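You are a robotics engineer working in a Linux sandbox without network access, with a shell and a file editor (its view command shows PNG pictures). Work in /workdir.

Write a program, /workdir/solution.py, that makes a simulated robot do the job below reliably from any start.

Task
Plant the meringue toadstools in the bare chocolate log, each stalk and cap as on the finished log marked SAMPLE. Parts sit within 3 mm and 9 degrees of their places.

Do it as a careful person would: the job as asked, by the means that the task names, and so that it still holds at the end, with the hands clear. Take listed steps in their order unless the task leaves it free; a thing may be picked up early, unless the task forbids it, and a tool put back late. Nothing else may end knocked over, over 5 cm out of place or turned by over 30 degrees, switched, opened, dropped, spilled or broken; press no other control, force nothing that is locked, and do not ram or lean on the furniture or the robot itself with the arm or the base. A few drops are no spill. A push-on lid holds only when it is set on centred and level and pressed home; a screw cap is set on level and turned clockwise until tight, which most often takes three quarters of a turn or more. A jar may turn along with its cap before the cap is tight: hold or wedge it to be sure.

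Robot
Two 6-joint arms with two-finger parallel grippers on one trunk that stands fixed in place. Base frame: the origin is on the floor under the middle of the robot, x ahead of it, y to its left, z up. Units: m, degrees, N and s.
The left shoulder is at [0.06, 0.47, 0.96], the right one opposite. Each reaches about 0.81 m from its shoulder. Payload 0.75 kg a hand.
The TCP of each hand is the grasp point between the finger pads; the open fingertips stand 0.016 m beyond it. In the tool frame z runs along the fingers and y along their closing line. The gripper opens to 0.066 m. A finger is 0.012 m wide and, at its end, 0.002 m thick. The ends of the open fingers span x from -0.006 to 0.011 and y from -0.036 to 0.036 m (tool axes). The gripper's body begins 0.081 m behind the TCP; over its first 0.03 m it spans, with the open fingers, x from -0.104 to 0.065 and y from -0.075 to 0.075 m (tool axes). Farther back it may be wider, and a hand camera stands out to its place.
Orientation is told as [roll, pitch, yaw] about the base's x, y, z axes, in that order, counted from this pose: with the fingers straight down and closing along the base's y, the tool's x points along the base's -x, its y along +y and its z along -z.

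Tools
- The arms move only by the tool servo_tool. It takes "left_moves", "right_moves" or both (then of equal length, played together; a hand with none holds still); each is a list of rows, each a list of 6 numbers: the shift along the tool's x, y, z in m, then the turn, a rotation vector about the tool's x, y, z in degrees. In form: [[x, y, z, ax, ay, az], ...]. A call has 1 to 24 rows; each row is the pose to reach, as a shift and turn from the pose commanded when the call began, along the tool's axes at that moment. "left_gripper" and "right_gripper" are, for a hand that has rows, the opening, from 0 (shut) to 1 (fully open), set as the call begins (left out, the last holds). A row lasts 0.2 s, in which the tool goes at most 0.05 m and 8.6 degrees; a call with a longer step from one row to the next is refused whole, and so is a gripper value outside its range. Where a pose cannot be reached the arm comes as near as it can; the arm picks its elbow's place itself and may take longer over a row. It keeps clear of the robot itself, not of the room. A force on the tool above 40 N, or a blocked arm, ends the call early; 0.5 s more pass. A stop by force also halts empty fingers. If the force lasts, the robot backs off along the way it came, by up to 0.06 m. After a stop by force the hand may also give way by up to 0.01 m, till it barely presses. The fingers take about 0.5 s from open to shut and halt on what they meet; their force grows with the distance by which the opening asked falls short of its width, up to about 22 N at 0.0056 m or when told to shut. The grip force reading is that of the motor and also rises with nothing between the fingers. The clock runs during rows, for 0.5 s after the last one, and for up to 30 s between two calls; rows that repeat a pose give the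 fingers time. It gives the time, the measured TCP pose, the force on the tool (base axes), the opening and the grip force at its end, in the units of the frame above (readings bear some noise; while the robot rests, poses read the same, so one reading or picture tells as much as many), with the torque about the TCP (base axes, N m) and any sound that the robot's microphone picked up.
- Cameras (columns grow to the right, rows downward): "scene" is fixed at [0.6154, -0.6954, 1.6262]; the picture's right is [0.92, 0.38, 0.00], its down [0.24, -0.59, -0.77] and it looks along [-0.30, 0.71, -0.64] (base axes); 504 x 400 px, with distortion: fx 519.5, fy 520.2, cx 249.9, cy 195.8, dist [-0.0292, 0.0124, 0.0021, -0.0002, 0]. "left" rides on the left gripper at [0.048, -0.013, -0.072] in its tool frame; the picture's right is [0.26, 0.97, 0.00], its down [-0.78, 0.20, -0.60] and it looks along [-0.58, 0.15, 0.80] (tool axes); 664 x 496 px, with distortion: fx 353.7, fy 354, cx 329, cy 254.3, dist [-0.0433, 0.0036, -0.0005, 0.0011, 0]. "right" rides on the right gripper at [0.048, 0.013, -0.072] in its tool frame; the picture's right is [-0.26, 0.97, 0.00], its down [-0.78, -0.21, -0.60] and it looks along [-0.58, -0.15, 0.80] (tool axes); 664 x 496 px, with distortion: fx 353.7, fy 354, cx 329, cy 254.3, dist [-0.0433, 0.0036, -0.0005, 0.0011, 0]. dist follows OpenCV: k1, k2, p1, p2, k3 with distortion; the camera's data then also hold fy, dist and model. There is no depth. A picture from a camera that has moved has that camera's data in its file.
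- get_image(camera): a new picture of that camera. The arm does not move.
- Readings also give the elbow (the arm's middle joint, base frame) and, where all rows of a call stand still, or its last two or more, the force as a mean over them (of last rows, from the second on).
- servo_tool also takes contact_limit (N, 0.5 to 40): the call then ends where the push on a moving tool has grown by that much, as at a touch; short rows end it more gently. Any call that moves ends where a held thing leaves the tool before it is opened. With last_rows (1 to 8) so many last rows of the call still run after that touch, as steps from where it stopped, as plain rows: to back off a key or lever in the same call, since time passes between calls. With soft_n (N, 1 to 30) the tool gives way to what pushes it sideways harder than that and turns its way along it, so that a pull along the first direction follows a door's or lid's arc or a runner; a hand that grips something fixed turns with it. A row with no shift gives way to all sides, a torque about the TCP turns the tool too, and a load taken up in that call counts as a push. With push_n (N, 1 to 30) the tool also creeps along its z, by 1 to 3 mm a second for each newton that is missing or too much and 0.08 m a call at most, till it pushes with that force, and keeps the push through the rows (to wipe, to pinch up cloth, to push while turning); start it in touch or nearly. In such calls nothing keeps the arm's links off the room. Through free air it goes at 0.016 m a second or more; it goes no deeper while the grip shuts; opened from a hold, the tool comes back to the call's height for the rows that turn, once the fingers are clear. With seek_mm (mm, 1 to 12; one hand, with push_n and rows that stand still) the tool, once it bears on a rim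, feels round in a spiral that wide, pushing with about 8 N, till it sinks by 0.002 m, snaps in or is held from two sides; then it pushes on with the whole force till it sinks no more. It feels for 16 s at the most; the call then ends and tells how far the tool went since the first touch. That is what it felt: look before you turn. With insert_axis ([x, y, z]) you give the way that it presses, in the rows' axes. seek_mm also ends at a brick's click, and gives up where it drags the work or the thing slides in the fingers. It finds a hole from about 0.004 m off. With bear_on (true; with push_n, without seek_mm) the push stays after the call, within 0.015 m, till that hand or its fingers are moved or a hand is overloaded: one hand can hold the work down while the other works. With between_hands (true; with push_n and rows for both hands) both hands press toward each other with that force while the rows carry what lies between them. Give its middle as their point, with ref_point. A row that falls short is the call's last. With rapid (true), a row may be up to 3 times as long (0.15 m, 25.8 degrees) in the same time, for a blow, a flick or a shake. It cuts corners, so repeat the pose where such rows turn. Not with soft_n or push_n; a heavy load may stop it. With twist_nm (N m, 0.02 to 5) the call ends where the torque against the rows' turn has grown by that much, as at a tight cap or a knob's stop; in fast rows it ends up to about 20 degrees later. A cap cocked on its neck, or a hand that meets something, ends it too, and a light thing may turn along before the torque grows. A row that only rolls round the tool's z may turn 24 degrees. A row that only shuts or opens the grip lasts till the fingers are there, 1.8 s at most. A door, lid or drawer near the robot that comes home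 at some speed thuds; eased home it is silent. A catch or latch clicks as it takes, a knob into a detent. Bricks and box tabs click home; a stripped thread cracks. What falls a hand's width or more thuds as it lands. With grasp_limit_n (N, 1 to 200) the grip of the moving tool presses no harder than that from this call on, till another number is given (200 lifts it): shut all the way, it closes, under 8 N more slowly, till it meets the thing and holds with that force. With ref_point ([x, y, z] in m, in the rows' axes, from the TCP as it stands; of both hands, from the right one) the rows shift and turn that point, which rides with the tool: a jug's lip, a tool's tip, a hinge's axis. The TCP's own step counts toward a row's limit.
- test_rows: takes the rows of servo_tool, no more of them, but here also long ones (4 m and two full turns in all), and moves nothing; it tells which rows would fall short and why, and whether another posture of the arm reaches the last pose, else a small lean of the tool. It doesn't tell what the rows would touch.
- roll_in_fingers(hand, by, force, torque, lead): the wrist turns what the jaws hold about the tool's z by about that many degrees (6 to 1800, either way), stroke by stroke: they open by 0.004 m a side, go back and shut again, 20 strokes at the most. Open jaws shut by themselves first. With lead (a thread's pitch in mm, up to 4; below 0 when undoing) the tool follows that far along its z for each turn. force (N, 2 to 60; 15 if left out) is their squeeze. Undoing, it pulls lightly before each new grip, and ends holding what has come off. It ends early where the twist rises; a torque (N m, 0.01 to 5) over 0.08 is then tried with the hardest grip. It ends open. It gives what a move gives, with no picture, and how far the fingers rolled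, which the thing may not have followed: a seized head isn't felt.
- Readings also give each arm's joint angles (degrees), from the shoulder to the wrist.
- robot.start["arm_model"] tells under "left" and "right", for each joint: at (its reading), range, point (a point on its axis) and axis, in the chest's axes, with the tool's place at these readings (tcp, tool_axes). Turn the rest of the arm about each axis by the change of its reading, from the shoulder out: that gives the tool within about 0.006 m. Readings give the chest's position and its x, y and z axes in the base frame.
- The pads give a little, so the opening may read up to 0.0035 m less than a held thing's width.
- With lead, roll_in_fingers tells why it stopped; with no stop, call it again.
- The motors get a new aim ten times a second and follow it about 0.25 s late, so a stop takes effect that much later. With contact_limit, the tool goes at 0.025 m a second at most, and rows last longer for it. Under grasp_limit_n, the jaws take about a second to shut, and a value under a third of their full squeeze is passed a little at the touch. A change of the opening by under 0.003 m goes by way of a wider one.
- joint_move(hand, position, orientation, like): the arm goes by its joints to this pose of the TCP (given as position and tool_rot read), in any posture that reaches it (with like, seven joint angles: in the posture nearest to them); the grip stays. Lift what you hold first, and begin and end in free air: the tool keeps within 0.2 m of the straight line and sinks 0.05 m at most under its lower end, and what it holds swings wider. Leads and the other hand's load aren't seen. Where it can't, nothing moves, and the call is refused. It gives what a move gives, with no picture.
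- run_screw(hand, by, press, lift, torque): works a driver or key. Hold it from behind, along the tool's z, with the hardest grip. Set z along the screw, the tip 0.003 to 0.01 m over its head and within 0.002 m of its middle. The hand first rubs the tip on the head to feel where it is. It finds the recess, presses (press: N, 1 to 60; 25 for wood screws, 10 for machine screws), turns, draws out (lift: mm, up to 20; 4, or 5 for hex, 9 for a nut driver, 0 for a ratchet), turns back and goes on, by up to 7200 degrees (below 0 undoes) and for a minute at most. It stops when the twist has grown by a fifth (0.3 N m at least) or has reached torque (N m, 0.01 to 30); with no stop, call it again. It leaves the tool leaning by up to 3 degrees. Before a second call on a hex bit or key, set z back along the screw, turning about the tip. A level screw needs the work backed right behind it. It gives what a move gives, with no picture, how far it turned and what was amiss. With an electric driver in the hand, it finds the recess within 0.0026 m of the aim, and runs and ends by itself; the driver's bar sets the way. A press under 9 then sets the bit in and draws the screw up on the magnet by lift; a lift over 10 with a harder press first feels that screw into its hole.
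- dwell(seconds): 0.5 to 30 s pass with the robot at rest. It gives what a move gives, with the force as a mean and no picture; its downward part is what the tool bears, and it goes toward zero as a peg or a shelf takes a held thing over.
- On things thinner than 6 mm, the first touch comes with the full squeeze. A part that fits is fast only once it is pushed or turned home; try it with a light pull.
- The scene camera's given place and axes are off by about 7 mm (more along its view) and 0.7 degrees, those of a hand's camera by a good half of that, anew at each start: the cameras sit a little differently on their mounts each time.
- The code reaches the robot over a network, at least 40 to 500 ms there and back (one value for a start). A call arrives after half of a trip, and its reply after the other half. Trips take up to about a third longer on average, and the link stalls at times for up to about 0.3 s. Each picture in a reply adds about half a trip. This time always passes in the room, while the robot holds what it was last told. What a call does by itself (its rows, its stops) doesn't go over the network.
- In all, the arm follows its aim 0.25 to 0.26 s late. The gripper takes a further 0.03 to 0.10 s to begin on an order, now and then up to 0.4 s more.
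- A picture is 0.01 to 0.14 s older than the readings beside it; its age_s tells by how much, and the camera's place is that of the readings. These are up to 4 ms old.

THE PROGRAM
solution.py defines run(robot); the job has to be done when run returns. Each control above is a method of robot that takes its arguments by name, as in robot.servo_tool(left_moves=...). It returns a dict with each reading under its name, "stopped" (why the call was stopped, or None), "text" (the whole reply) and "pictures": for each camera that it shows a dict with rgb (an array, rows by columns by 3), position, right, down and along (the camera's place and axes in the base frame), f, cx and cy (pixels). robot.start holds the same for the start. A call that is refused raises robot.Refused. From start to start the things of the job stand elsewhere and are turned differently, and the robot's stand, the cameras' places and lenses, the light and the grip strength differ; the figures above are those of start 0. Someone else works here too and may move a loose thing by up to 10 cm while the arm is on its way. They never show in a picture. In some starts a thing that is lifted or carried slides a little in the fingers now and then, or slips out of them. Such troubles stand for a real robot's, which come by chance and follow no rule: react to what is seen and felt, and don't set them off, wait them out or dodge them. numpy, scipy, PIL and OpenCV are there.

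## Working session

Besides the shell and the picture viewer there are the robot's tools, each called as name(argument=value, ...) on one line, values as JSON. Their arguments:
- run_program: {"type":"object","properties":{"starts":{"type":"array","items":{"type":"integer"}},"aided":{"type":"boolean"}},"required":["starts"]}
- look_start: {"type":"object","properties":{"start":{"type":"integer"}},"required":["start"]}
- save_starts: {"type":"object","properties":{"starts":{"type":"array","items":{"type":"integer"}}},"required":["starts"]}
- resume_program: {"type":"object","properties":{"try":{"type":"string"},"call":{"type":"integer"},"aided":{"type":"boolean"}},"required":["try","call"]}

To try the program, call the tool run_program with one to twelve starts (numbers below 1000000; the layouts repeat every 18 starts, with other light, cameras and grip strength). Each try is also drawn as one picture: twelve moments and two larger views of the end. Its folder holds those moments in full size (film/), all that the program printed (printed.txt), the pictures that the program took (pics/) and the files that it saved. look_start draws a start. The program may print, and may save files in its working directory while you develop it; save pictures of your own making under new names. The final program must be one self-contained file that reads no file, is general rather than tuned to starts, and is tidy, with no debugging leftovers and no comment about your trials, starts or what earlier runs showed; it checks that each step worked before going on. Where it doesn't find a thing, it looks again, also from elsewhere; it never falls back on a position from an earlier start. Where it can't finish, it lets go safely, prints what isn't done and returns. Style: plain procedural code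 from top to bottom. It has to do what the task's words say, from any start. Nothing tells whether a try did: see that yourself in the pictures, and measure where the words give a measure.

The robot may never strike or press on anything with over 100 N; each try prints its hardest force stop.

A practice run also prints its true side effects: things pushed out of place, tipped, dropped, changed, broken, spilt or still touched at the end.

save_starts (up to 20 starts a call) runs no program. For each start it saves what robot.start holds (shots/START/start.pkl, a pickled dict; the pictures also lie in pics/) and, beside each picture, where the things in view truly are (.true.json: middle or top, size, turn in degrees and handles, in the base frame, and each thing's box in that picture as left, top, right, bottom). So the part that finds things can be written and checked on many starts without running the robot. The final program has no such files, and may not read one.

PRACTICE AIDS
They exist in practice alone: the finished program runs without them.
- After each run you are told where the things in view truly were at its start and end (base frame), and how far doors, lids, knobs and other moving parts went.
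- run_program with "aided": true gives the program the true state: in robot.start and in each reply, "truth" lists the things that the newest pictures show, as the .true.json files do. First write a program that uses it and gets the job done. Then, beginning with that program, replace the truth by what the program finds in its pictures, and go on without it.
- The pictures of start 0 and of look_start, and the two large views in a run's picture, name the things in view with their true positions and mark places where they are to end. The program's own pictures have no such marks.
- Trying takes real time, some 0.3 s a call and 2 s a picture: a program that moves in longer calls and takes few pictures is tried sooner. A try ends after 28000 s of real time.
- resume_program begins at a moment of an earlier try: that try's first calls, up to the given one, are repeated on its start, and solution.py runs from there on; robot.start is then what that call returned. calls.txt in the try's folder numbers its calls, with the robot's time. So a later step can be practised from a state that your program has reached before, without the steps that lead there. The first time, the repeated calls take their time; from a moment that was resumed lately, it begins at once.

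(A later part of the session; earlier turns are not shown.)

```bash
cd /workdir; cut -c1-170 runs/018_start7/debug.txt | grep -v "   part" | head -220
```

```text
[46 t=107] PRINT calibration: 90% of 5493 sightings fit, views off the model by 0.4 mm
[46 t=107] PRINT sample: yellow on tall, red on short, brown on tall, yellow on short, red on tall
[46 t=107] stock (92s)
[46 t=107]    planted [0, 0, 0, 0, 0] log [491.3   7.7 902.2] level 901.6
[46 t=107] PLAN short at [371.5  36.4 927.5] lean 0 -> hole 3 by left cost 0.2 ease 0 tilt 25 open 32 (0s)
[50 t=147]   fit[pick] short [ 0.1 -0.9 -0.6] lean 0.1 score 1.48
[52 t=150]   fit[pick] short [ 0.2 -0.4 -1.1] lean 0.2 score 1.57
[54 t=155]   settle True calls 1 [ 0.2 -0.1  0.4 -0.5 -0.1  0.2]
[56 t=160]   pick None open 15.9
[58 t=163]   in_hand [ 0.5  0.5 -0.2  0.7  1.3 -0.3] open 15.9 (0.1s)
[58 t=163]   goal [-0.4 -0.6  0. ] (0.1s)
[60 t=167]   in_hand [ 0.4  0.4 -0.2  0.7  1.2 -0.3] open 15.9 (0.1s)
[60 t=167]   goal [-0.3 -0.6  0.1] (0.1s)
[63 t=173]   settle True calls 2 [ 0.2  0.3  0.  -0.4 -0.1  0.6]
[65 t=178]   lower None [-0.6 -0.4 -0.3  1.   0.9 -0.6] tilt 26
[66 t=178]   in_hand [ 0.1  0.4 -0.1  0.4  0.1 -0.2] open 15.9 (0.4s)
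[69 t=184]   fit[confirm] short [-1.   0.2 -0.2] lean 0.6 score 1.66
[69 t=184]   confirm True
[69 t=184] PLAN short at [ 394.4 -272.2  921.7] lean 0 -> hole 1 by right cost 0.3 ease 0 tilt 25 open 32 (0s)
[74 t=200]   fit[pick] short [-0.  -0.2 -0.6] lean 0.1 score 1.72
[76 t=204]   fit[pick] short [ 0.9  0.4 -1.4] lean 0.2 score 1.78
[80 t=212]   settle True calls 3 [ 0.3 -0.5  0.4 -0.  -0.2 -0.2]
[82 t=217]   pick None open 15.4
[84 t=222]   in_hand [-0.6  0.1  0.4  0.1 -1.5 -0.1] open 14.5 (0.1s)
[84 t=222]   goal [0.4 0.7 0. ] (0.1s)
[86 t=226]   in_hand [-0.6  0.1  0.4  0.1 -1.3 -0. ] open 14.5 (0.1s)
[86 t=226]   goal [0.4 0.6 0. ] (0.1s)
[89 t=232]   settle True calls 2 [-0.1  0.   0.4  0.1 -0.1  0. ]
[90 t=235]   lower None [ 0.3 -0.1 -0.2 -0.9  0.9 -0.1] tilt 23
[91 t=235]   in_hand None open 14.4 (0.4s)
[91 t=235]   lodged it didn't go in
[92 t=238] PRINT short stalk: it didn't go in
[94 t=241]   in_hand [-0.7  0.1  0.8 -0.2 -3.2  0.1] open 14.4 (0.1s)
[94 t=241]   goal [0.3 0.8 0.2] (0.1s)
[96 t=244]   in_hand [-0.7  0.1  0.8 -0.2 -3.1  0.1] open 14.4 (0.1s)
[96 t=244]   goal [0.4 0.8 0.2] (0.1s)
[99 t=250]   settle True calls 2 [-0.5  0.3 -1.7  0.3  0.1  0.1]
[100 t=253]   lower None [-0.5 -0.7 -0.4 -1.2  1.1 -0.1] tilt 22
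[101 t=253]   in_hand None open 14.4 (0.4s)
[101 t=253]   lodged it didn't go in
[102 t=257] PRINT short stalk: it didn't go in
[104 t=261]   in_hand [ -1.1  -0.2   2.   -0.7 -10.    0.3] open 14.2 (0.4s)
[104 t=261] PRINT short stalk: it slid in the fingers
[106 t=265]   in_hand [-0.1 -0.1  0.2 -0.1  0.   0. ] open 14.2 (0.1s)
[106 t=265]   goal [0. 0. 0.] (0.4s)
[108 t=269]   in_hand [-0.1 -0.   0.3 -0.2  0.2  0. ] open 14.2 (0.1s)
[108 t=269]   goal [0. 0. 0.] (0.0s)
[114 t=280]   settle True calls 5 [-0.1 -0.2 -0.1  0.2  0.1 -0. ]
[115 t=282]   lower None [ 0.1 -0.4  0.4 -0.3 -0.1 -0.1] tilt 15
[118 t=288]   fit[confirm] short [-1.  -2.5 -0.5] lean 0.1 score 1.45
[118 t=288]   confirm True
[118 t=288] PLAN short at [307.  -46.5 927.2] lean 0 -> hole 1 by right cost 0.8 ease 0 tilt 35 open 32 (0s)
[121 t=295]   fit[pick] short [ 0.5  0.5 -0.9] lean 0.1 score 1.35
[123 t=299]   fit[pick] short [ 0.2  0.7 -0.8] lean 0.2 score 1.47
[128 t=309]   settle True calls 4 [ 0.3  0.5 -0.3  0.3 -0.3 -0. ]
[130 t=314]   pick None open 15.4
[132 t=318]   in_hand [-1.9 -0.1 -0.9 -0.2 -0.1  0.2] open 15.4 (0.1s)
[132 t=318]   goal [ 0.1  0.2 -0.4] (0.1s)
[134 t=322]   in_hand [-2.  -0.1 -1.  -0.1 -0.1  0.1] open 15.4 (0.1s)
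[134 t=322]   goal [ 0.1  0.2 -0.1] (0.1s)
[137 t=328]   settle True calls 2 [ 0.5 -0.1  1.2  0.  -0.5 -0.1]
[139 t=333]   lower it didn't go in [ 1.   2.1  6.1 -0.   0.5 -0.1] tilt 35
[140 t=335] PRINT short stalk: it didn't go in
[142 t=338]   in_hand [-4.4 -0.1 -1.2  2.  -2.8 -1.4] open 15.8 (0.4s)
[142 t=338]   goal [0.1 0.1 0.1] (0.1s)
[144 t=342]   in_hand [-5.   0.1 -2.7  1.7  2.2 -1.1] open 15.8 (0.4s)
[144 t=342] PRINT short stalk: it slid in the fingers
[144 t=342] PRINT short stalk: no way to get there
[146 t=347]   in_hand [-0.4  0.3 -0.   1.3  0.7 -0.9] open 15.8 (0.4s)
[146 t=347]   goal [0. 0. 0.] (1.3s)
[148 t=354]   in_hand [-0.4  0.3 -0.1  0.8  0.9 -0.6] open 15.8 (0.4s)
[148 t=354]   goal [0. 0. 0.] (0.0s)
[151 t=360]   settle True calls 2 [-0.4 -0.2 -0.3  0.1 -0.   0. ]
[152 t=363]   lower None [ 0.7  0.1  1.3  0.1 -0.2  0.1] tilt 38
[155 t=369]   fit[confirm] short [-3.4 -6.8 -1. ] lean 0.1 score 1.26
[155 t=369]   confirm False
[155 t=369] PRINT short stalk: it didn't stay where it was put
[201 t=479] stock (68s)
[201 t=479]    planted [0, 0, 0, 1, 0] log [491.7   7.5 901.4] level 901.1
[201 t=479] PLAN short at [336.7  89.1 927.3] lean 0 -> hole 1 by left cost 1.4 ease 0 tilt 40 open 32 (0s)
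[205 t=518]   fit[pick] short [-0.6  0.3 -0.6] lean 0.1 score 1.49
[207 t=522]   fit[pick] short [ 0.2 -0.8 -0.8] lean 0.1 score 1.54
[211 t=530]   settle True calls 3 [ 0.4  0.1  0.2 -0.2 -0.1 -0.1]
[213 t=534]   pick None open 16.0
[215 t=540]   in_hand [ 0.6  0.4 -0.2 -0.3  1.2  0.3] open 16.0 (0.1s)
[215 t=540]   goal [-0.1 -0.3  0.8] (0.1s)
[217 t=544]   in_hand [ 0.7  0.4 -0.2  0.   1.3 -0. ] open 16.0 (0.1s)
[217 t=544]   goal [-0.2 -0.3  1. ] (0.1s)
[219 t=548]   settle True calls 1 [-0.1  0.5 -0.2  0.1 -0.1 -0.1]
[220 t=551]   lower None [-1.   0.2 -0.9  0.9  1.   0. ] tilt 41
[221 t=551]   in_hand [ 0.1  0.5 -0.  -0.1  0.   0.1] open 16.0 (0.0s)
[224 t=557]   fit[confirm] short [-1.1  0.4 -0.4] lean 0.4 score 1.57
[224 t=557]   confirm True
[224 t=557] PLAN tall at [419.8 220.2 925.4] lean 0 -> hole 4 by left cost 0.1 ease 0 tilt 20 open 32 (1s)
[227 t=565]   fit[pick] tall [-1.3 -0.4 -0.3] lean 0.1 score 1.62
[229 t=568]   fit[pick] tall [ 0.3 -0.1 -0.7] lean 0.2 score 1.76
[231 t=573]   settle True calls 1 [ 0.2 -0.6  0.6 -0.2  0.   0. ]
[233 t=578]   pick None open 14.9
[235 t=583]   in_hand [-0.2  0.5 -0.3  1.5  0.5 -0.5] open 14.9 (0.1s)
[235 t=583]   goal [-0.6 -0.4  0.7] (0.0s)
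[237 t=586]   in_hand [-0.1  0.5 -0.4  1.5  0.4 -0.5] open 14.9 (0.1s)
[237 t=586]   goal [-0.7 -0.3  0.7] (0.1s)
[238 t=589]   settle True calls 0 [ 0.6 -0.1  0.1 -0.3 -0.5  0.1]
[239 t=592]   lower None [-0.9  0.4 -1.2  1.1  1.3 -0. ] tilt 20
[240 t=592]   in_hand [-0.   0.6 -0.5  1.4 -0.1 -0.5] open 14.9 (0.4s)
[243 t=598]   fit[confirm] tall [-1.3  0.7 -0.2] lean 0.8 score 1.65
[243 t=598]   confirm True
[243 t=598] PLAN tall at [ 410.6 -157.   927.8] lean 0 -> hole 0 by right cost 0.2 ease 0 tilt 25 open 32 (1s)
[249 t=615]   fit[pick] tall [ 0.4  0.4 -0.7] lean 0.2 score 1.67
[251 t=619]   fit[pick] tall [ 0.2  0.  -0.2] lean 0.3 score 1.74
[253 t=624]   settle True calls 1 [-0.6  0.5  0.3  0.1  0.1 -0.1]
[255 t=629]   pick None open 14.8
[257 t=633]   in_hand [-2.4 -0.2 -0.1 -1.   0.2  0.5] open 14.8 (0.4s)
[257 t=633]   goal [-0.2  0.5  1.3] (0.0s)
[259 t=636]   in_hand [-1.9 -0.1 -0.7 -0.8 -0.8  0.4] open 14.8 (0.1s)
[259 t=636]   goal [-0.3  0.6  1.5] (0.1s)
[262 t=642]   settle True calls 2 [-0.3  0.3  0.7  0.1 -0.2  0.1]
[264 t=648]   lower None [-0.5 -0.1 -0.3 -0.8  1.2 -0.1] tilt 24
[265 t=648]   in_hand [-0.6 -0.1 -0.6 -1.2  1.2  0.6] open 14.8 (0.4s)
[268 t=654]   fit[confirm] tall [-1.  -0.9 -0.2] lean 0.6 score 1.69
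[268 t=654]   confirm True
[268 t=654] PLAN tall at [617.4  65.4 926.6] lean 0 -> hole 2 by left cost 3.2 ease 0 tilt 40 open 32 (0s)
[274 t=674]   fit[pick] tall [-0.1  0.3 -0.7] lean 0.1 score 1.74
[276 t=678]   fit[pick] tall [ 0.1 -0.  -0.1] lean 0.3 score 1.81
[283 t=691]   settle True calls 6 [-0.1 -0.5  0.8 -0.4 -0.2  0.2]
[285 t=696]   pick None open 15.0
[287 t=700]   in_hand [ 0.3  0.  -0.1 -0.2  1.2  0.2] open 15.0 (0.1s)
[287 t=700]   goal [-0.6 -0.6  0.5] (0.1s)
[289 t=704]   in_hand [ 0.5  0.1  0.3 -0.3  0.6  0.3] open 15.0 (0.1s)
[289 t=704]   goal [-0.6 -0.3  0.8] (0.1s)
[292 t=710]   settle True calls 2 [-0.  -0.5  0.2 -0.5 -0.4 -0.1]
[293 t=713]   lower None [-0.2 -0.1 -0.2  1.   1.   0.1] tilt 40
[294 t=713]   in_hand [-0.1  0.2  0.1 -0.2  0.4  0.2] open 15.0 (0.4s)
[297 t=720]   fit[confirm] tall [-1.   0.7 -0.4] lean 0.6 score 1.60
[297 t=720]   confirm True
[297 t=720] PLAN yellow at [259.7  17.4 914.2] lean 15 -> hole 3 by left cost 0.8 ease 0 tilt 35 open 49 (1s)
[300 t=728]   fit[pick] yellow [-0.9 -0.3  0.7] lean 16.2 score 1.69
[302 t=734]   fit[pick] yellow [-0.3  0.2  0. ] lean 17.7 score 1.72
[309 t=747]   settle True calls 6 [-0.4  0.8 -1.2  0.4 -0.   0. ]
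[311 t=752]   pick None open 32.7
[313 t=757]   in_hand [ 0.5  0.3  0.5 -0.  -1.6  0. ] open 32.7 (0.1s)
[313 t=757]   fit[locate_goal] short [-1.4 -0.2 -0.1] lean 0.4 score 1.63
[313 t=757]   goal [-1.4 -0.1 -0.1] (0.2s)
[315 t=760]   in_hand [ 0.6  0.3  0.3  0.2 -0.8 -0.1] open 32.7 (0.1s)
[315 t=760]   fit[locate_goal] short [-1.4 -0.2 -0.2] lean 0.5 score 1.71
[315 t=760]   goal [-1.4 -0.2 -0.2] (0.3s)
[317 t=764]   settle True calls 1 [-0.   0.1 -1.4 -0.2 -0.2 -0.3]
[318 t=767]   lower None [-0.7  0.4 -2.5  0.9  1.   0.3] tilt 24
[319 t=767]   in_hand [ 0.6  0.3  0.2  0.7 -0.6 -0.3] open 32.7 (0.0s)
[322 t=773]   fit[confirm] yellow [-0.7  0.2  0.2] lean 0.3 score 1.61
[322 t=773]   confirm True
[322 t=773] PLAN red at [ 466.7 -180.4  911.1] lean 0 -> hole 1 by right cost 0.9 ease 0 tilt 30 open 57 (0s)
[328 t=791]   fit[pick] red [ 0.3 -0.3  0.3] lean 0.1 score 1.75
[330 t=795]   fit[pick] red [-0.3 -0.2  0.3] lean 0.2 score 1.79
[332 t=800]   settle True calls 1 [-0.5  0.  -0.4 -0.  -0.2  0.2]
[334 t=805]   pick None open 40.9
[337 t=812]   in_hand [-1.9 -0.2 -0.3  0.1  0.8 -0. ] open 40.9 (0.1s)
[337 t=812]   fit[locate_goal] short [-0.5  0.4 -0.3] lean 0.3 score 1.56
[337 t=812]   goal [-0.6  0.5 -0.3] (0.2s)
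[339 t=815]   in_hand [-1.8 -0.1  0.   0.2 -0.1 -0.1] open 40.9 (0.1s)
[339 t=815]   fit[locate_goal] short [-0.4  0.6 -0.4] lean 0.3 score 1.67
[339 t=815]   goal [-0.5  0.6 -0.4] (0.4s)
[340 t=818]   settle True calls 0 [-0.3 -0.2 -0.3  0.2 -0.4  0. ]
[341 t=820]   lower None [ 0.7 -0.3  0.4 -0.8  0.6  0. ] tilt 30
[342 t=820]   in_hand [-1.8 -0.1 -0.1 -0.2  0.6  0.1] open 40.9 (0.0s)
[345 t=826]   fit[confirm] red [-0.6 -0.7  0.6] lean 0.4 score 1.67
[345 t=826]   confirm True
[345 t=826] PLAN red at [363.9 303.  908.2] lean 0 -> hole 4 by left cost 0.3 ease 0 tilt 20 open 57 (0s)
[350 t=842]   fit[pick] red [-1.  -0.8  0.6] lean 0.1 score 1.69
[352 t=846]   fit[pick] red [-0.3 -0.   0.2] lean 0.1 score 1.74
[354 t=850]   settle True calls 1 [ 0.1 -0.  -0.3 -0.1 -0.2 -0.1]
[356 t=856]   pick None open 41.2
[359 t=862]   in_hand [ 0.2  0.4  0.6  0.6 -3.9 -0.2] open 41.2 (0.1s)
[359 t=862]   fit[locate_goal] tall [-1.8  0.2  0. ] lean 0.4 score 1.64
[359 t=862]   goal [-1.7  0.3  0. ] (0.2s)
[361 t=865]   in_hand [ 0.2  0.4  0.5  0.9 -3.4 -0.3] open 41.2 (0.1s)
[361 t=865]   fit[locate_goal] tall [-1.8  0.1 -0.1] lean 0.4 score 1.71
[361 t=865]   goal [-1.7  0.2 -0.1] (0.4s)
[364 t=872]   settle True calls 2 [-0.4  0.2 -0.  -0.3 -0.3  0.1]
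[365 t=875]   lower None [ 0.4 -0.2 -2.8  0.9  0.9  0. ] tilt 16
[366 t=875]   in_hand [ 0.3  0.3  0.3  1.3 -2.7 -0.5] open 41.2 (0.0s)
[369 t=881]   fit[confirm] red [-0.6  0.2  0.3] lean 0.3 score 1.65
[369 t=881]   confirm True
[369 t=881] PLAN yellow at [ 274.  -241.8  911.8] lean 0 -> hole 0 by right cost 0.4 ease 0 tilt 25 open 49 (0s)
[374 t=896]   fit[pick] yellow [-0.8 -1.8  0.3] lean 0.0 score 1.70
[376 t=901]   fit[pick] yellow [ 0.4  0.6 -1.2] lean 0.0 score 1.78
[378 t=906]   settle True calls 1 [ 0.5  0.4 -0.1  0.1 -0.1 -0. ]
[380 t=910]   pick None open 33.1
[383 t=917]   in_hand [-1.6 -0.  -0.1 -0.7 -0.5  0.3] open 33.1 (0.1s)
[383 t=917]   fit[locate_goal] tall [-0.4  0.1 -0. ] lean 0.4 score 1.69
[383 t=917]   goal [-0.6  0.1 -0. ] (0.2s)
[385 t=920]   in_hand [-1.6 -0.  -0.1 -0.7 -0.6  0.3] open 33.1 (0.1s)
[385 t=920]   fit[locate_goal] tall [-0.5  0.2 -0. ] lean 0.4 score 1.78
[385 t=920]   goal [-0.6  0.2 -0. ] (0.4s)
[387 t=925]   settle True calls 1 [ 0.4 -0.1  0.   0.4 -0.4 -0.1]
[389 t=930]   lower None [-0.6  0.1  0.2 -0.9  0.8  0.1] tilt 24
[390 t=930]   in_hand [-1.6  0.  -0.1 -0.6 -0.3  0.3] open 33.1 (0.0s)
[393 t=936]   fit[confirm] yellow [-0.7 -0.1  0.3] lean 0.3 score 1.62
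[393 t=936]   confirm True
[393 t=936] PLAN brown at [ 344.4 -113.5  919. ] lean 0 -> hole 2 by left cost 0.7 ease 0 tilt 40 open 53 (0s)
[399 t=955]   fit[pick] brown [-0.  -1.5  0.1] lean 0.1 score 1.47
[401 t=960]   fit[pick] brown [ 0.3 -0.4 -0.2] lean 0.1 score 1.47
[403 t=964]   settle True calls 1 [ 0.1 -0.3  0.4  0.  -0.5 -0.2]
[405 t=969]   pick None open 36.1
[407 t=974]   in_hand [-0.3  0.5 -0.8  0.3 -0.9 -0.3] open 36.1 (0.1s)
[407 t=974]   fit[locate_goal] tall [-1.  -0.5 -0.3] lean 0.6 score 1.61
[407 t=974]   goal [-1.1 -0.3 -0.3] (0.2s)
[409 t=978]   in_hand [-0.2  0.5 -0.8  0.2 -0.5 -0.2] open 36.1 (0.1s)
[409 t=978]   fit[locate_goal] tall [-0.9 -0.6 -0.4] lean 0.9 score 1.70
[409 t=978]   goal [-1.1 -0.4 -0.4] (0.3s)
[410 t=980]   settle True calls 0 [ 0.2  0.1  0.  -0.2 -0.5 -0.1]
[411 t=983]   lower None [-0.6  0.8 -1.4  1.2  1.   0.1] tilt 39
[412 t=983]   in_hand [-0.1  0.3 -0.7  0.8  0.5 -0.7] open 36.1 (0.4s)
[415 t=990]   fit[confirm] brown [-0.9  0.6  0.5] lean 0.6 score 1.49
[415 t=990]   confirm True
[415 t=990] no plan (0s)
[460 t=1097] stock (9s)
[460 t=1097]    planted [2, 2, 2, 2, 2] log [491.2   7.8 902.1] level 901.8
[460 t=1097] no plan (0s)
[460 t=1097] PRINT all five toadstools are planted as on the sample
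```

```bash
cd /workdir; cat pv.py hist.py lg.py; python pv.py runs/018_start7 v/a1.png 84 86 91 94 101 104 -c
```

```text
"""pv.py run out.png call call ... : crops of the pictures taken at (or just before) these calls"""
import sys,rec,numpy as np,cv2
from PIL import Image
run,out=sys.argv[1:3]; L=rec.load(run); ims=[]; crop='-c' in sys.argv
for c in [a for a in sys.argv[3:] if a!='-c']:
    i=min(int(c),len(L)-1)
    while not (L[i][0]=='get_image'): i-=1
    p=list(L[i][2]['pictures'].values())[0]; im=np.array(Image.open(p['file']).convert('RGB'))
    if crop: im=cv2.resize(im[130:440,170:500],None,fx=1.5,fy=1.5,interpolation=cv2.INTER_CUBIC)
    im=np.ascontiguousarray(im); cv2.putText(im,'%d %s'%(i,L[i][1]['camera']),(5,18),0,0.6,(255,255,0),2); ims.append(im)
n=3 if crop else 2
while len(ims)%n: ims.append(0*ims[0])
Image.fromarray(np.vstack([np.hstack(ims[k:k+n]) for k in range(0,len(ims),n)])).save(out)
"""dev: rebuild jobs and views of an earlier run"""
import rec,glob,pickle,cv2,numpy as np,dev
from dev import *
from PIL import Image
np.set_printoptions(precision=1,suppress=True,linewidth=200)
_L={}
def log(run):
    if run not in _L: _L[run]=rec.load('/workdir/runs/'+run)
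    return _L[run]
def jobat(run,call):
    ns=sorted(int(f.split('_')[-1][:-4]) for f in glob.glob(f'/workdir/runs/{run}/job_*.pkl'))
    n=max([x for x in ns if x<=call] or ns[:1]); return pickle.load(open(f'/workdir/runs/{run}/job_{n}.pkl','rb'))
class One:
    def __init__(s,r): s.r=r
    def get_image(s,**k): return s.r
def viewat(run,call,job=None):
    L=log(run); job=job or jobat(run,call)
    while L[call][0]!='get_image': call-=1
    hand=L[call][1]['camera']; arm=job['arms'][hand]; j=call
    while L[j][0] not in('servo_tool','start','dwell') or 'refused' in L[j][2]: j-=1
    note_readings(arm,L[j][2]); v=dev.take_view(One(rec.withrgb(L[call][2])),arm); v['truth']=L[call][2].get('truth',[]); v['call']=call
    return dev.mark_marble(job,v)
def draw(view,items,scale=1,crop=None):
    """items: (kind,pose,colour)"""
    im=cv2.resize(view['rgb'],None,fx=scale,fy=scale,interpolation=cv2.INTER_CUBIC).copy()
    for kind,where,col in items:
        pts=outline(view,solids(kind,where),70)[0]
        for u,v in (project(view,pts)+.5)*scale-.5:
            if abs(u)<5000 and abs(v)<5000: cv2.circle(im,(int(round(u)),int(round(v))),1,col,-1)
    if crop: im=im[int(crop[1]*scale):int(crop[3]*scale),int(crop[0]*scale):int(crop[2]*scale)].copy()
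    cv2.putText(im,str(view.get('call','')),(5,18),0,0.6,(255,255,0),2); return im
def grid(ims,out,n=2):
    h=max(i.shape[0] for i in ims);w=max(i.shape[1] for i in ims)
    ims=[np.pad(i,((0,h-i.shape[0]),(0,w-i.shape[1]),(0,0))) for i in ims]
    while len(ims)%n: ims.append(0*ims[0])
    Image.fromarray(np.vstack([np.hstack(ims[k:k+n]) for k in range(0,len(ims),n)])).save(out)
def surveys(run):
    """(call of the job saved after it, picture calls) of each survey"""
    L=log(run); out=[]; last=0
    for n in sorted(int(f.split('_')[-1][:-4]) for f in glob.glob(f'/workdir/runs/{run}/job_*.pkl')):
        s=pickle.load(open(f'/workdir/runs/{run}/job_{n}.pkl','rb'))['surveys']
        if s>last: out.append((n,[i for i in range(n+1) if L[i][0]=='get_image'][-20:]))
        last=s
    return out
def survey_views(run,n,calls):
    job=jobat(run,n); job.setdefault('alarms',[]); return job,[viewat(run,c,job) for c in calls]
def truth_of(views):
    T={}
    for v in views:
        for t in v['truth']:
            if 'toadstool' in t['name'] and 'log' not in t['name']: T[(t['name'].split()[0],)+tuple(t['centre'])]=t
    return [(k[0],np.array(k[1:]),t.get('tilt',0)) for k,t in T.items()]
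"""lg.py run from to hand kind : calls with readings"""
import rec,sys,numpy as np
np.set_printoptions(precision=1,suppress=True,linewidth=200)
run,a,b,hand=sys.argv[1:5]; kind=sys.argv[5] if len(sys.argv)>5 else 'zzz'
L=rec.load(run)
for i in range(int(a),min(int(b)+1,len(L))):
    n,k,r=L[i]
    if n=='get_image':
        c=np.array(r['pictures'][k['camera']]['position'])
        print(i,'img',[(np.array(t['centre'])*1000,t.get('tilt')) for t in r.get('truth',[]) if t['name'].startswith(kind) and np.linalg.norm(np.array(t['centre'])-c)<0.2])
    elif 'refused' in r: print(i,'REFUSED',r['refused'],np.array(k.get(hand+'_moves'))[:2]*[1000,1000,1000,1,1,1])
    else: print(i,len(k.get(hand+'_moves',[])),r.get('t'),np.array(r[hand+'_position'])*1000,r[hand+'_tool_rot'],'w',r[hand+'_grip_width'],r[hand+'_finger_force'],'F',r[hand+'_contact_force'],'q',r[hand+'_joint angles'],r['stopped'] or '')
```

```bash
cd /workdir; cat parts/30_cam.py parts/35_finger.py parts/42_shapes.py parts/45_tones.py
```

```text
# ---------------------------------------------------------------- pictures

def given_camera(picture):
    axes = np.c_[picture["right"], picture["down"], picture["along"]]
    return pose(Rotation.from_matrix(axes).as_matrix(), picture["position"])


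def take_view(robot, arm):
    picture = robot.get_image(camera=arm["hand"])["pictures"][arm["hand"]]
    q = joints_for(arm, given_camera(picture) @ inverse(arm["mount"]), arm["q"], calibrated=False)
    q = arm["q"] if q is None else q
    return {"arm": arm, "q": q, "camera": true_camera(arm, q), "opening": arm["opening"], "rgb": picture["rgb"],
            "focal": np.array([picture["f"], picture["fy"]]), "centre": np.array([picture["cx"], picture["cy"]]),
            "dist": np.array(picture["dist"], float)}


def project(view, points):
    local = apply(inverse(view["camera"]), points)
    return distorted(view, local[..., :2] / np.maximum(local[..., 2:], 1e-3))


def distorted(view, flat):
    x, y = np.moveaxis(flat, -1, 0)
    k1, k2, p1, p2, k3 = view["dist"]
    r = np.minimum(x * x + y * y, 3.0)
    gain = 1 + r * (k1 + r * (k2 + r * k3))
    bent = np.stack([x * gain + 2 * p1 * x * y + p2 * (r + 2 * x * x),
                     y * gain + p1 * (r + 2 * y * y) + 2 * p2 * x * y], -1)
    return bent * view["focal"] + view["centre"]


def rays(view, pixels):
    """Directions in the camera's axes, scaled to z = 1."""
    bent = (np.asarray(pixels, float).reshape(-1, 1, 2) - view["centre"]) / view["focal"]
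    flat = cv2.undistortPoints(bent, np.eye(3), view["dist"]).reshape(-1, 2)
    return np.c_[flat, np.ones(len(flat))]


def on_plane(view, pixels, height):
    ways = rays(view, pixels) @ view["camera"][:3, :3].T
    eye = view["camera"][:3, 3]
    return eye + ways * (height - eye[2]) / np.minimum(ways[:, 2:], -1e-3)


def sample(image, pixels, outside=0):
    if not pixels.size:
        return np.zeros(pixels.shape[:-1] + image.shape[2:], image.dtype)
    grid = np.clip(pixels, -1e4, 1e4).astype(np.float32).reshape(-1, pixels.shape[-2], 2)
    values = cv2.remap(image, grid, None, cv2.INTER_LINEAR, borderValue=(outside,) * 3)
    return values.reshape(pixels.shape[:-1] + image.shape[2:])


# ---------------------------------------------------------------- outlines

def flattened(view, points):
    local = apply(inverse(view["camera"]), points)
    return (local[:, :2] / np.maximum(local[:, 2:], 0.004)).astype(np.float32)


def silhouette(view, solids, margin=0):
    """Mask of convex solids, each given by its corners, grown by a margin in pixels."""
    mask = np.zeros(view["rgb"].shape[:2], np.uint8)
    for corners in solids:
        if apply(inverse(view["camera"]), corners)[:, 2].max() < 0.01:
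            continue
        hull = cv2.convexHull(flattened(view, corners))[:, 0]
        rim = hull[:, None] + np.linspace(0, 1, 12)[:, None] * (np.roll(hull, -1, 0) - hull)[:, None]
        rim = [np.int32(np.clip(distorted(view, rim.reshape(-1, 2)), -2e4, 2e4) * 8)]
        cv2.fillPoly(mask, rim, 1, shift=3)
        if margin:
            cv2.polylines(mask, rim, True, 1, 2 * margin, shift=3)
    return mask


def outline(view, solids, count, cover=()):
    """Points along the joint outline of convex solids, with outward normals square to the line of sight."""
    flats = [flattened(view, corners) for corners in (*solids, *cover)]
    orders = [cv2.convexHull(flat, returnPoints=False)[:, 0] for flat in flats]
    hulls = [flat[order] for flat, order in zip(flats, orders)]
    spacing = sum(cv2.arcLength(hull, True) for hull in hulls[:len(solids)]) / count + 1e-6
    points, normals = [], []
    for k, corners in enumerate(solids):
        ring, flat = corners[np.r_[orders[k], orders[k][0]]], np.r_[hulls[k], hulls[k][:1]]
        way = np.r_[0, np.cumsum(length(np.diff(flat, axis=0)))]
        place = np.interp(np.arange(spacing / 2, way[-1], spacing), way, np.arange(len(way)))
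        side = np.minimum(place.astype(int), len(ring) - 2)
        along = ring[side + 1] - ring[side]
        spots = ring[side] + (place - side)[:, None] * along
        seen = flattened(view, spots)
        free = np.ones(len(spots), bool)
        for hull in hulls[:k] + hulls[k + 1:]:
            sides, offsets = unit(np.roll(hull, -1, 0) - hull), seen[:, None] - hull
            free &= (sides[:, 0] * offsets[..., 1] - sides[:, 1] * offsets[..., 0]).min(1) < -0.002
        points.append(spots[free])
        normals.append(unit(np.cross(along, spots - view["camera"][:3, 3]))[free])
    return np.vstack(points), np.vstack(normals)


def scan(view, image, points, normals, reach):
    """Profiles of an image across an outline, two samples a pixel; also a pixel's size at each point."""
    size = length(points - view["camera"][:3, 3]) / view["focal"][0]
    steps = np.arange(-2 * reach, 2 * reach + 1) / 2
    pixels = project(view, points[:, None] + (size[:, None] * steps)[..., None] * normals[:, None])
    return sample(image, pixels, np.nan), size


def strongest(strength):
    """Where along each profile the strength peaks, in pixels from the middle, and how high."""
    strength = np.nan_to_num(strength)
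    rows, best = np.arange(len(strength)), strength[:, 1:-1].argmax(1) + 1
    before, peak, after = strength[rows, best - 1], strength[rows, best], strength[rows, best + 1]
    between = np.clip(0.5 * (after - before) / np.maximum(2 * peak - before - after, 1e-9), -0.5, 0.5)
    return (best + between - (strength.shape[1] - 1) / 2) / 2, peak


def fit_edges(views, edges, guess, spread, reaches, begin=None):
    """Move a model from the guess, or from begin, until its outline lies on the pictures' edges.

    edges(view, pose, reach) gives points, normals, the edges' offsets in pixels, their weights and a pixel's size.
    spread is the guess's uncertainty. Blur may swell the whole outline a little, which is the seventh unknown.
    Returns the pose and the share of the outline that fits.
    """
    estimate, firmness = guess if begin is None else begin, np.eye(7) / 0.7 ** 2
    firmness[:6, :6] = np.linalg.inv(spread) if spread.ndim == 2 else np.diag(spread ** -2.0)
    for reach in reaches:
        points, normals, offsets, weights, size = map(np.concatenate, zip(*[edges(v, estimate, reach) for v in views]))
        slope = np.c_[normals, np.cross(points - estimate[:3, 3], normals), size] / size[:, None]
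        moved, step = np.r_[gap(guess, estimate), 0], np.zeros(7)
        for scale in np.geomspace(reach / 2, max(0.6, reach / 6), 4):
            trust = weights / (1 + ((offsets - slope @ step) / scale) ** 2) ** 2 / (1.5 * scale) ** 2
            step = np.linalg.solve(slope.T @ (slope * trust[:, None]) + firmness, slope.T @ (trust * offsets) - firmness @ moved)
        estimate = nudged(estimate, step)
    fitting = weights * (np.abs(offsets - slope @ step) < 1.3)
    return estimate, fitting.sum() / max(len(fitting), 10)


# ---------------------------------------------------------------- fingers

# A finger's wedge and its root in the tool frame (mm), y counted outward from half the opening.
FINGER = [np.array([(8.3, 0, 16), (8.3, 2.3, 16), (-1.4, 0, 15.9), (-1.4, 2.3, 15.9),
                    (19.4, 5.2, -38.4), (19.4, 25, -38.4), (-21.4, 5.4, -40), (-21.4, 25, -40)]) / 1000,
          np.array([(x, y, z) for x, z in ((19.4, -38.4), (25.5, -44), (27.5, -50), (26.5, -58), (21, -75), (-27, -75), (-21.4, -40))
                    for y in (1.3 - z / 10, 25.5)]) / 1000]


def fingers(tool, opening):
    """Both wedges, then both roots."""
    return [apply(tool, (piece + [0, opening / 2, 0]) * [1, side, 1]) for piece in FINGER for side in (1, -1)]


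def finger_mask(view, margin):
    tool = view["camera"] @ view["arm"]["tool_in_camera"]
    return silhouette(view, fingers(tool, view["opening"]), margin)


def calibrate_fingers(arm, views):
    """Find the open fingers in the hand's own pictures, which tells how the camera sits on its mount."""
    view = dict(views[0], camera=np.eye(4))
    grey = np.mean([v["rgb"].mean(2) for v in views], 0).astype(np.float32)
    grey /= np.median(grey)

    def rim(tool):
        pieces = fingers(tool, view["opening"])
        points, normals = outline(view, pieces[:2], 300, pieces[2:])
        near = apply(inverse(tool), points)[:, 2] > -0.025
        return points[near], normals[near]

    def edges(_, tool, reach):
        points, normals = rim(tool)
        profile, size = scan(view, grey, points, normals, reach)
        offsets, peak = strongest(ndimage.gaussian_filter1d(profile, 1.5, order=1))
        return points, normals, offsets, np.clip(peak / 0.03, 0, 1), size

    points, normals = rim(arm["tool_in_camera"])
    shifts = np.mgrid[-12:13:1.5, -12:13:1.5, -18:19:2.0].reshape(3, -1).T / 1000
    outside, inside = (sample(grey, project(view, points + shifts[:, None] + d * normals), 0.5) for d in (0.0015, -0.0015))
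    guess = shifted(arm["tool_in_camera"], shifts[np.clip(outside - inside, -0.3, 0.3).sum(1).argmax()])
    arm["tool_in_camera"], share = fit_edges([view], edges, guess, np.r_[[0.003] * 3, [0.004] * 3], (8, 4, 3))
    arm["errors"][6:12] = gap(np.eye(4), inverse(arm["tool_in_camera"] @ arm["mount"]))
    return share > 0.6


# ---------------------------------------------------------------- shapes

STALKS = {"short": 0.036, "tall": 0.050}                        # heights
CAPS = {"yellow": 0.0176, "brown": 0.0196, "red": 0.0216}       # radii
FAMILIES = [list(STALKS)] + [[cap] for cap in CAPS]             # kinds that share a colour
CAP_HEIGHT, STALK_RADIUS = 0.0185, 0.009


def lathe(profile):
    angles = np.linspace(0, 2 * np.pi, 28, endpoint=False)
    return np.array([(r * np.cos(a), r * np.sin(a), z) for r, z in profile for a in angles]) / 1000


def stalk_shape(h):
    return [lathe([(7.7, 0), (9, 1.4), (9, 12), (8.4, h / 2), (6.8, h - 12), (5.2, h - 9.8)]),
            lathe([(5.2, h - 10), (5.2, h - 3), (3, h)])]


def cap_shape(r):
    return [lathe([(r - 1.5, 0.3), (r, 2)] + [(r * np.cos(a), 7.5 + 11 * np.sin(a)) for a in np.linspace(0, 1.45, 8)])]


# Convex pieces of each kind of part, standing on the origin with z up.
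SHAPES = {kind: stalk_shape(1000 * h) for kind, h in STALKS.items()} | {kind: cap_shape(1000 * r) for kind, r in CAPS.items()}


# ---------------------------------------------------------------- colours

def raw_tones(view):
    """Red and blue against green, and green itself, as logarithms; NaN on the fingers."""
    red, green, blue = cv2.split(np.log(cv2.GaussianBlur(view["rgb"].astype(np.float32), (0, 0), 0.8) + 2))
    result = cv2.merge([red - green, blue - green, green])
    result[finger_mask(view, margin=3) > 0] = np.nan
    return result


def learn_wood(arm, views):
    """The table fills most of what the survey shows; its hue is this camera's reference for all colours."""
    seen = np.vstack([raw_tones(view)[:200:4, ::4].reshape(-1, 3) for view in views])
    seen = seen[np.isfinite(seen[:, 0])]
    arm["wood"] = np.median(seen[seen[:, 2] > np.median(seen[:, 2]) - 0.3], 0)
    for _ in range(5):
        arm["wood"] = np.median(seen[length((seen - arm["wood"])[:, :2]) < 0.05], 0)


def tones(view):
    """Redness, blueness and brightness compared with the table's wood."""
    if "tones" not in view:
        result = raw_tones(view) - view["arm"]["wood"]
        upper = result[:300:4, ::4].reshape(-1, 3)
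        wood = upper[(length(upper[:, :2]) < 0.035) & (upper[:, 2] > -0.5), 2]
        result[..., 2] -= np.percentile(wood, 65) if len(wood) > 200 else 0.1
        view["tones"] = result
    return view["tones"]


def ramp(value, zero, one):
    return np.clip((value - zero) / (one - zero), 0, 1)


def likeness(view, stuff):
    """How much each pixel looks like that stuff, from 0 to 1."""
    stuff = "meringue" if stuff in STALKS else stuff
    if stuff not in view:
        red, blue, light = cv2.split(tones(view))
        if stuff == "pale":
            result = ramp(blue, 0.02, 0.07) * ramp(red, -0.01, -0.045) * ramp(light, -0.7, -0.4)
        elif stuff == "meringue":
            cool = ramp(blue - 0.07 * np.maximum(light, 0), 0.122, 0.147)
            result = likeness(view, "pale") * (1 - (0.3 + 0.55 * view.get("marble", 0)) * cool)
        elif stuff == "red":
            result = ramp(red, 0.22, 0.5) * ramp(blue, -0.15, -0.03)
        elif stuff == "brown":
            result = ramp(red, 0.12, 0.23) * ramp(red, 0.5, 0.4) * ramp(blue, -0.04, -0.16) * ramp(light, -1.2, -0.9)
        elif stuff == "yellow":
            result = ramp(blue, -0.12, -0.4) * ramp(red, 0.22, 0.14) * ramp(red, -0.12, -0.04)
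        elif stuff == "moss":
            result = ramp(red, 0.05, -0.25) * ramp(blue, 0.0, -0.2)
        elif stuff == "wood":
            result = ramp(np.hypot(red, blue), 0.08, 0.04) * ramp(light, -0.6, -0.4)
        else:
            result = ramp(light, -0.25, -0.6)
        if stuff in CAPS:
            flecks = cv2.getStructuringElement(cv2.MORPH_ELLIPSE, (7, 7))
            result = np.where(np.isnan(result), np.nan, cv2.morphologyEx(np.nan_to_num(result), cv2.MORPH_CLOSE, flecks))
        view[stuff] = result.astype(np.float32)
    return view[stuff]


def edges_across(view, points, normals, reach, stuff=None):
    """The sharpest changes of colour across an outline, as fit_edges needs them; best with that stuff inside only."""
    if "plain" not in view:
        view["plain"] = np.where(np.isnan(tones(view)), np.nan, view["rgb"]).astype(np.float32)
    colours, size = scan(view, view["plain"], points, normals, reach)
    slope = ndimage.gaussian_filter1d(colours, 1.5, axis=1, order=1) / (colours.mean(2, keepdims=True) / 2 + 70)
    strength = ((slope ** 2).sum(2) + 24 * slope.var(2)) ** 0.25 * np.exp(-0.3 * np.linspace(-1, 1, slope.shape[1]) ** 2)
    if stuff:
        aside = 2.5 * size[:, None] * normals
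        inner = scan(view, likeness(view, "pale" if stuff in STALKS else stuff), points - aside, normals, reach)[0]
        outer = scan(view, likeness(view, stuff), points + aside, normals, reach)[0]
        strength *= (0.1 + inner) * (1 - 0.7 * np.nan_to_num(outer))
    offsets, peak = strongest(strength)
    seen = np.isfinite(strength[:, strength.shape[1] // 2])
    return points[seen], normals[seen], offsets[seen], ramp(peak, 0.04, 0.13)[seen], size[seen]


def from_above(views, stuff, grid, farthest=0.45):
    """What each view shows of that stuff at the grid's points; NaN where it does not see them."""
    layers = [sample(likeness(view, stuff), project(view, grid), np.nan) for view in views]
    return np.array([np.where(length(grid - view["camera"][:3, 3]) < farthest, layer, np.nan)
                     for view, layer in zip(views, layers)])


def mean_seen(values, axis=0, damping=0.01):
    return np.nansum(values, axis) / (np.isfinite(values).sum(axis) + damping)
```

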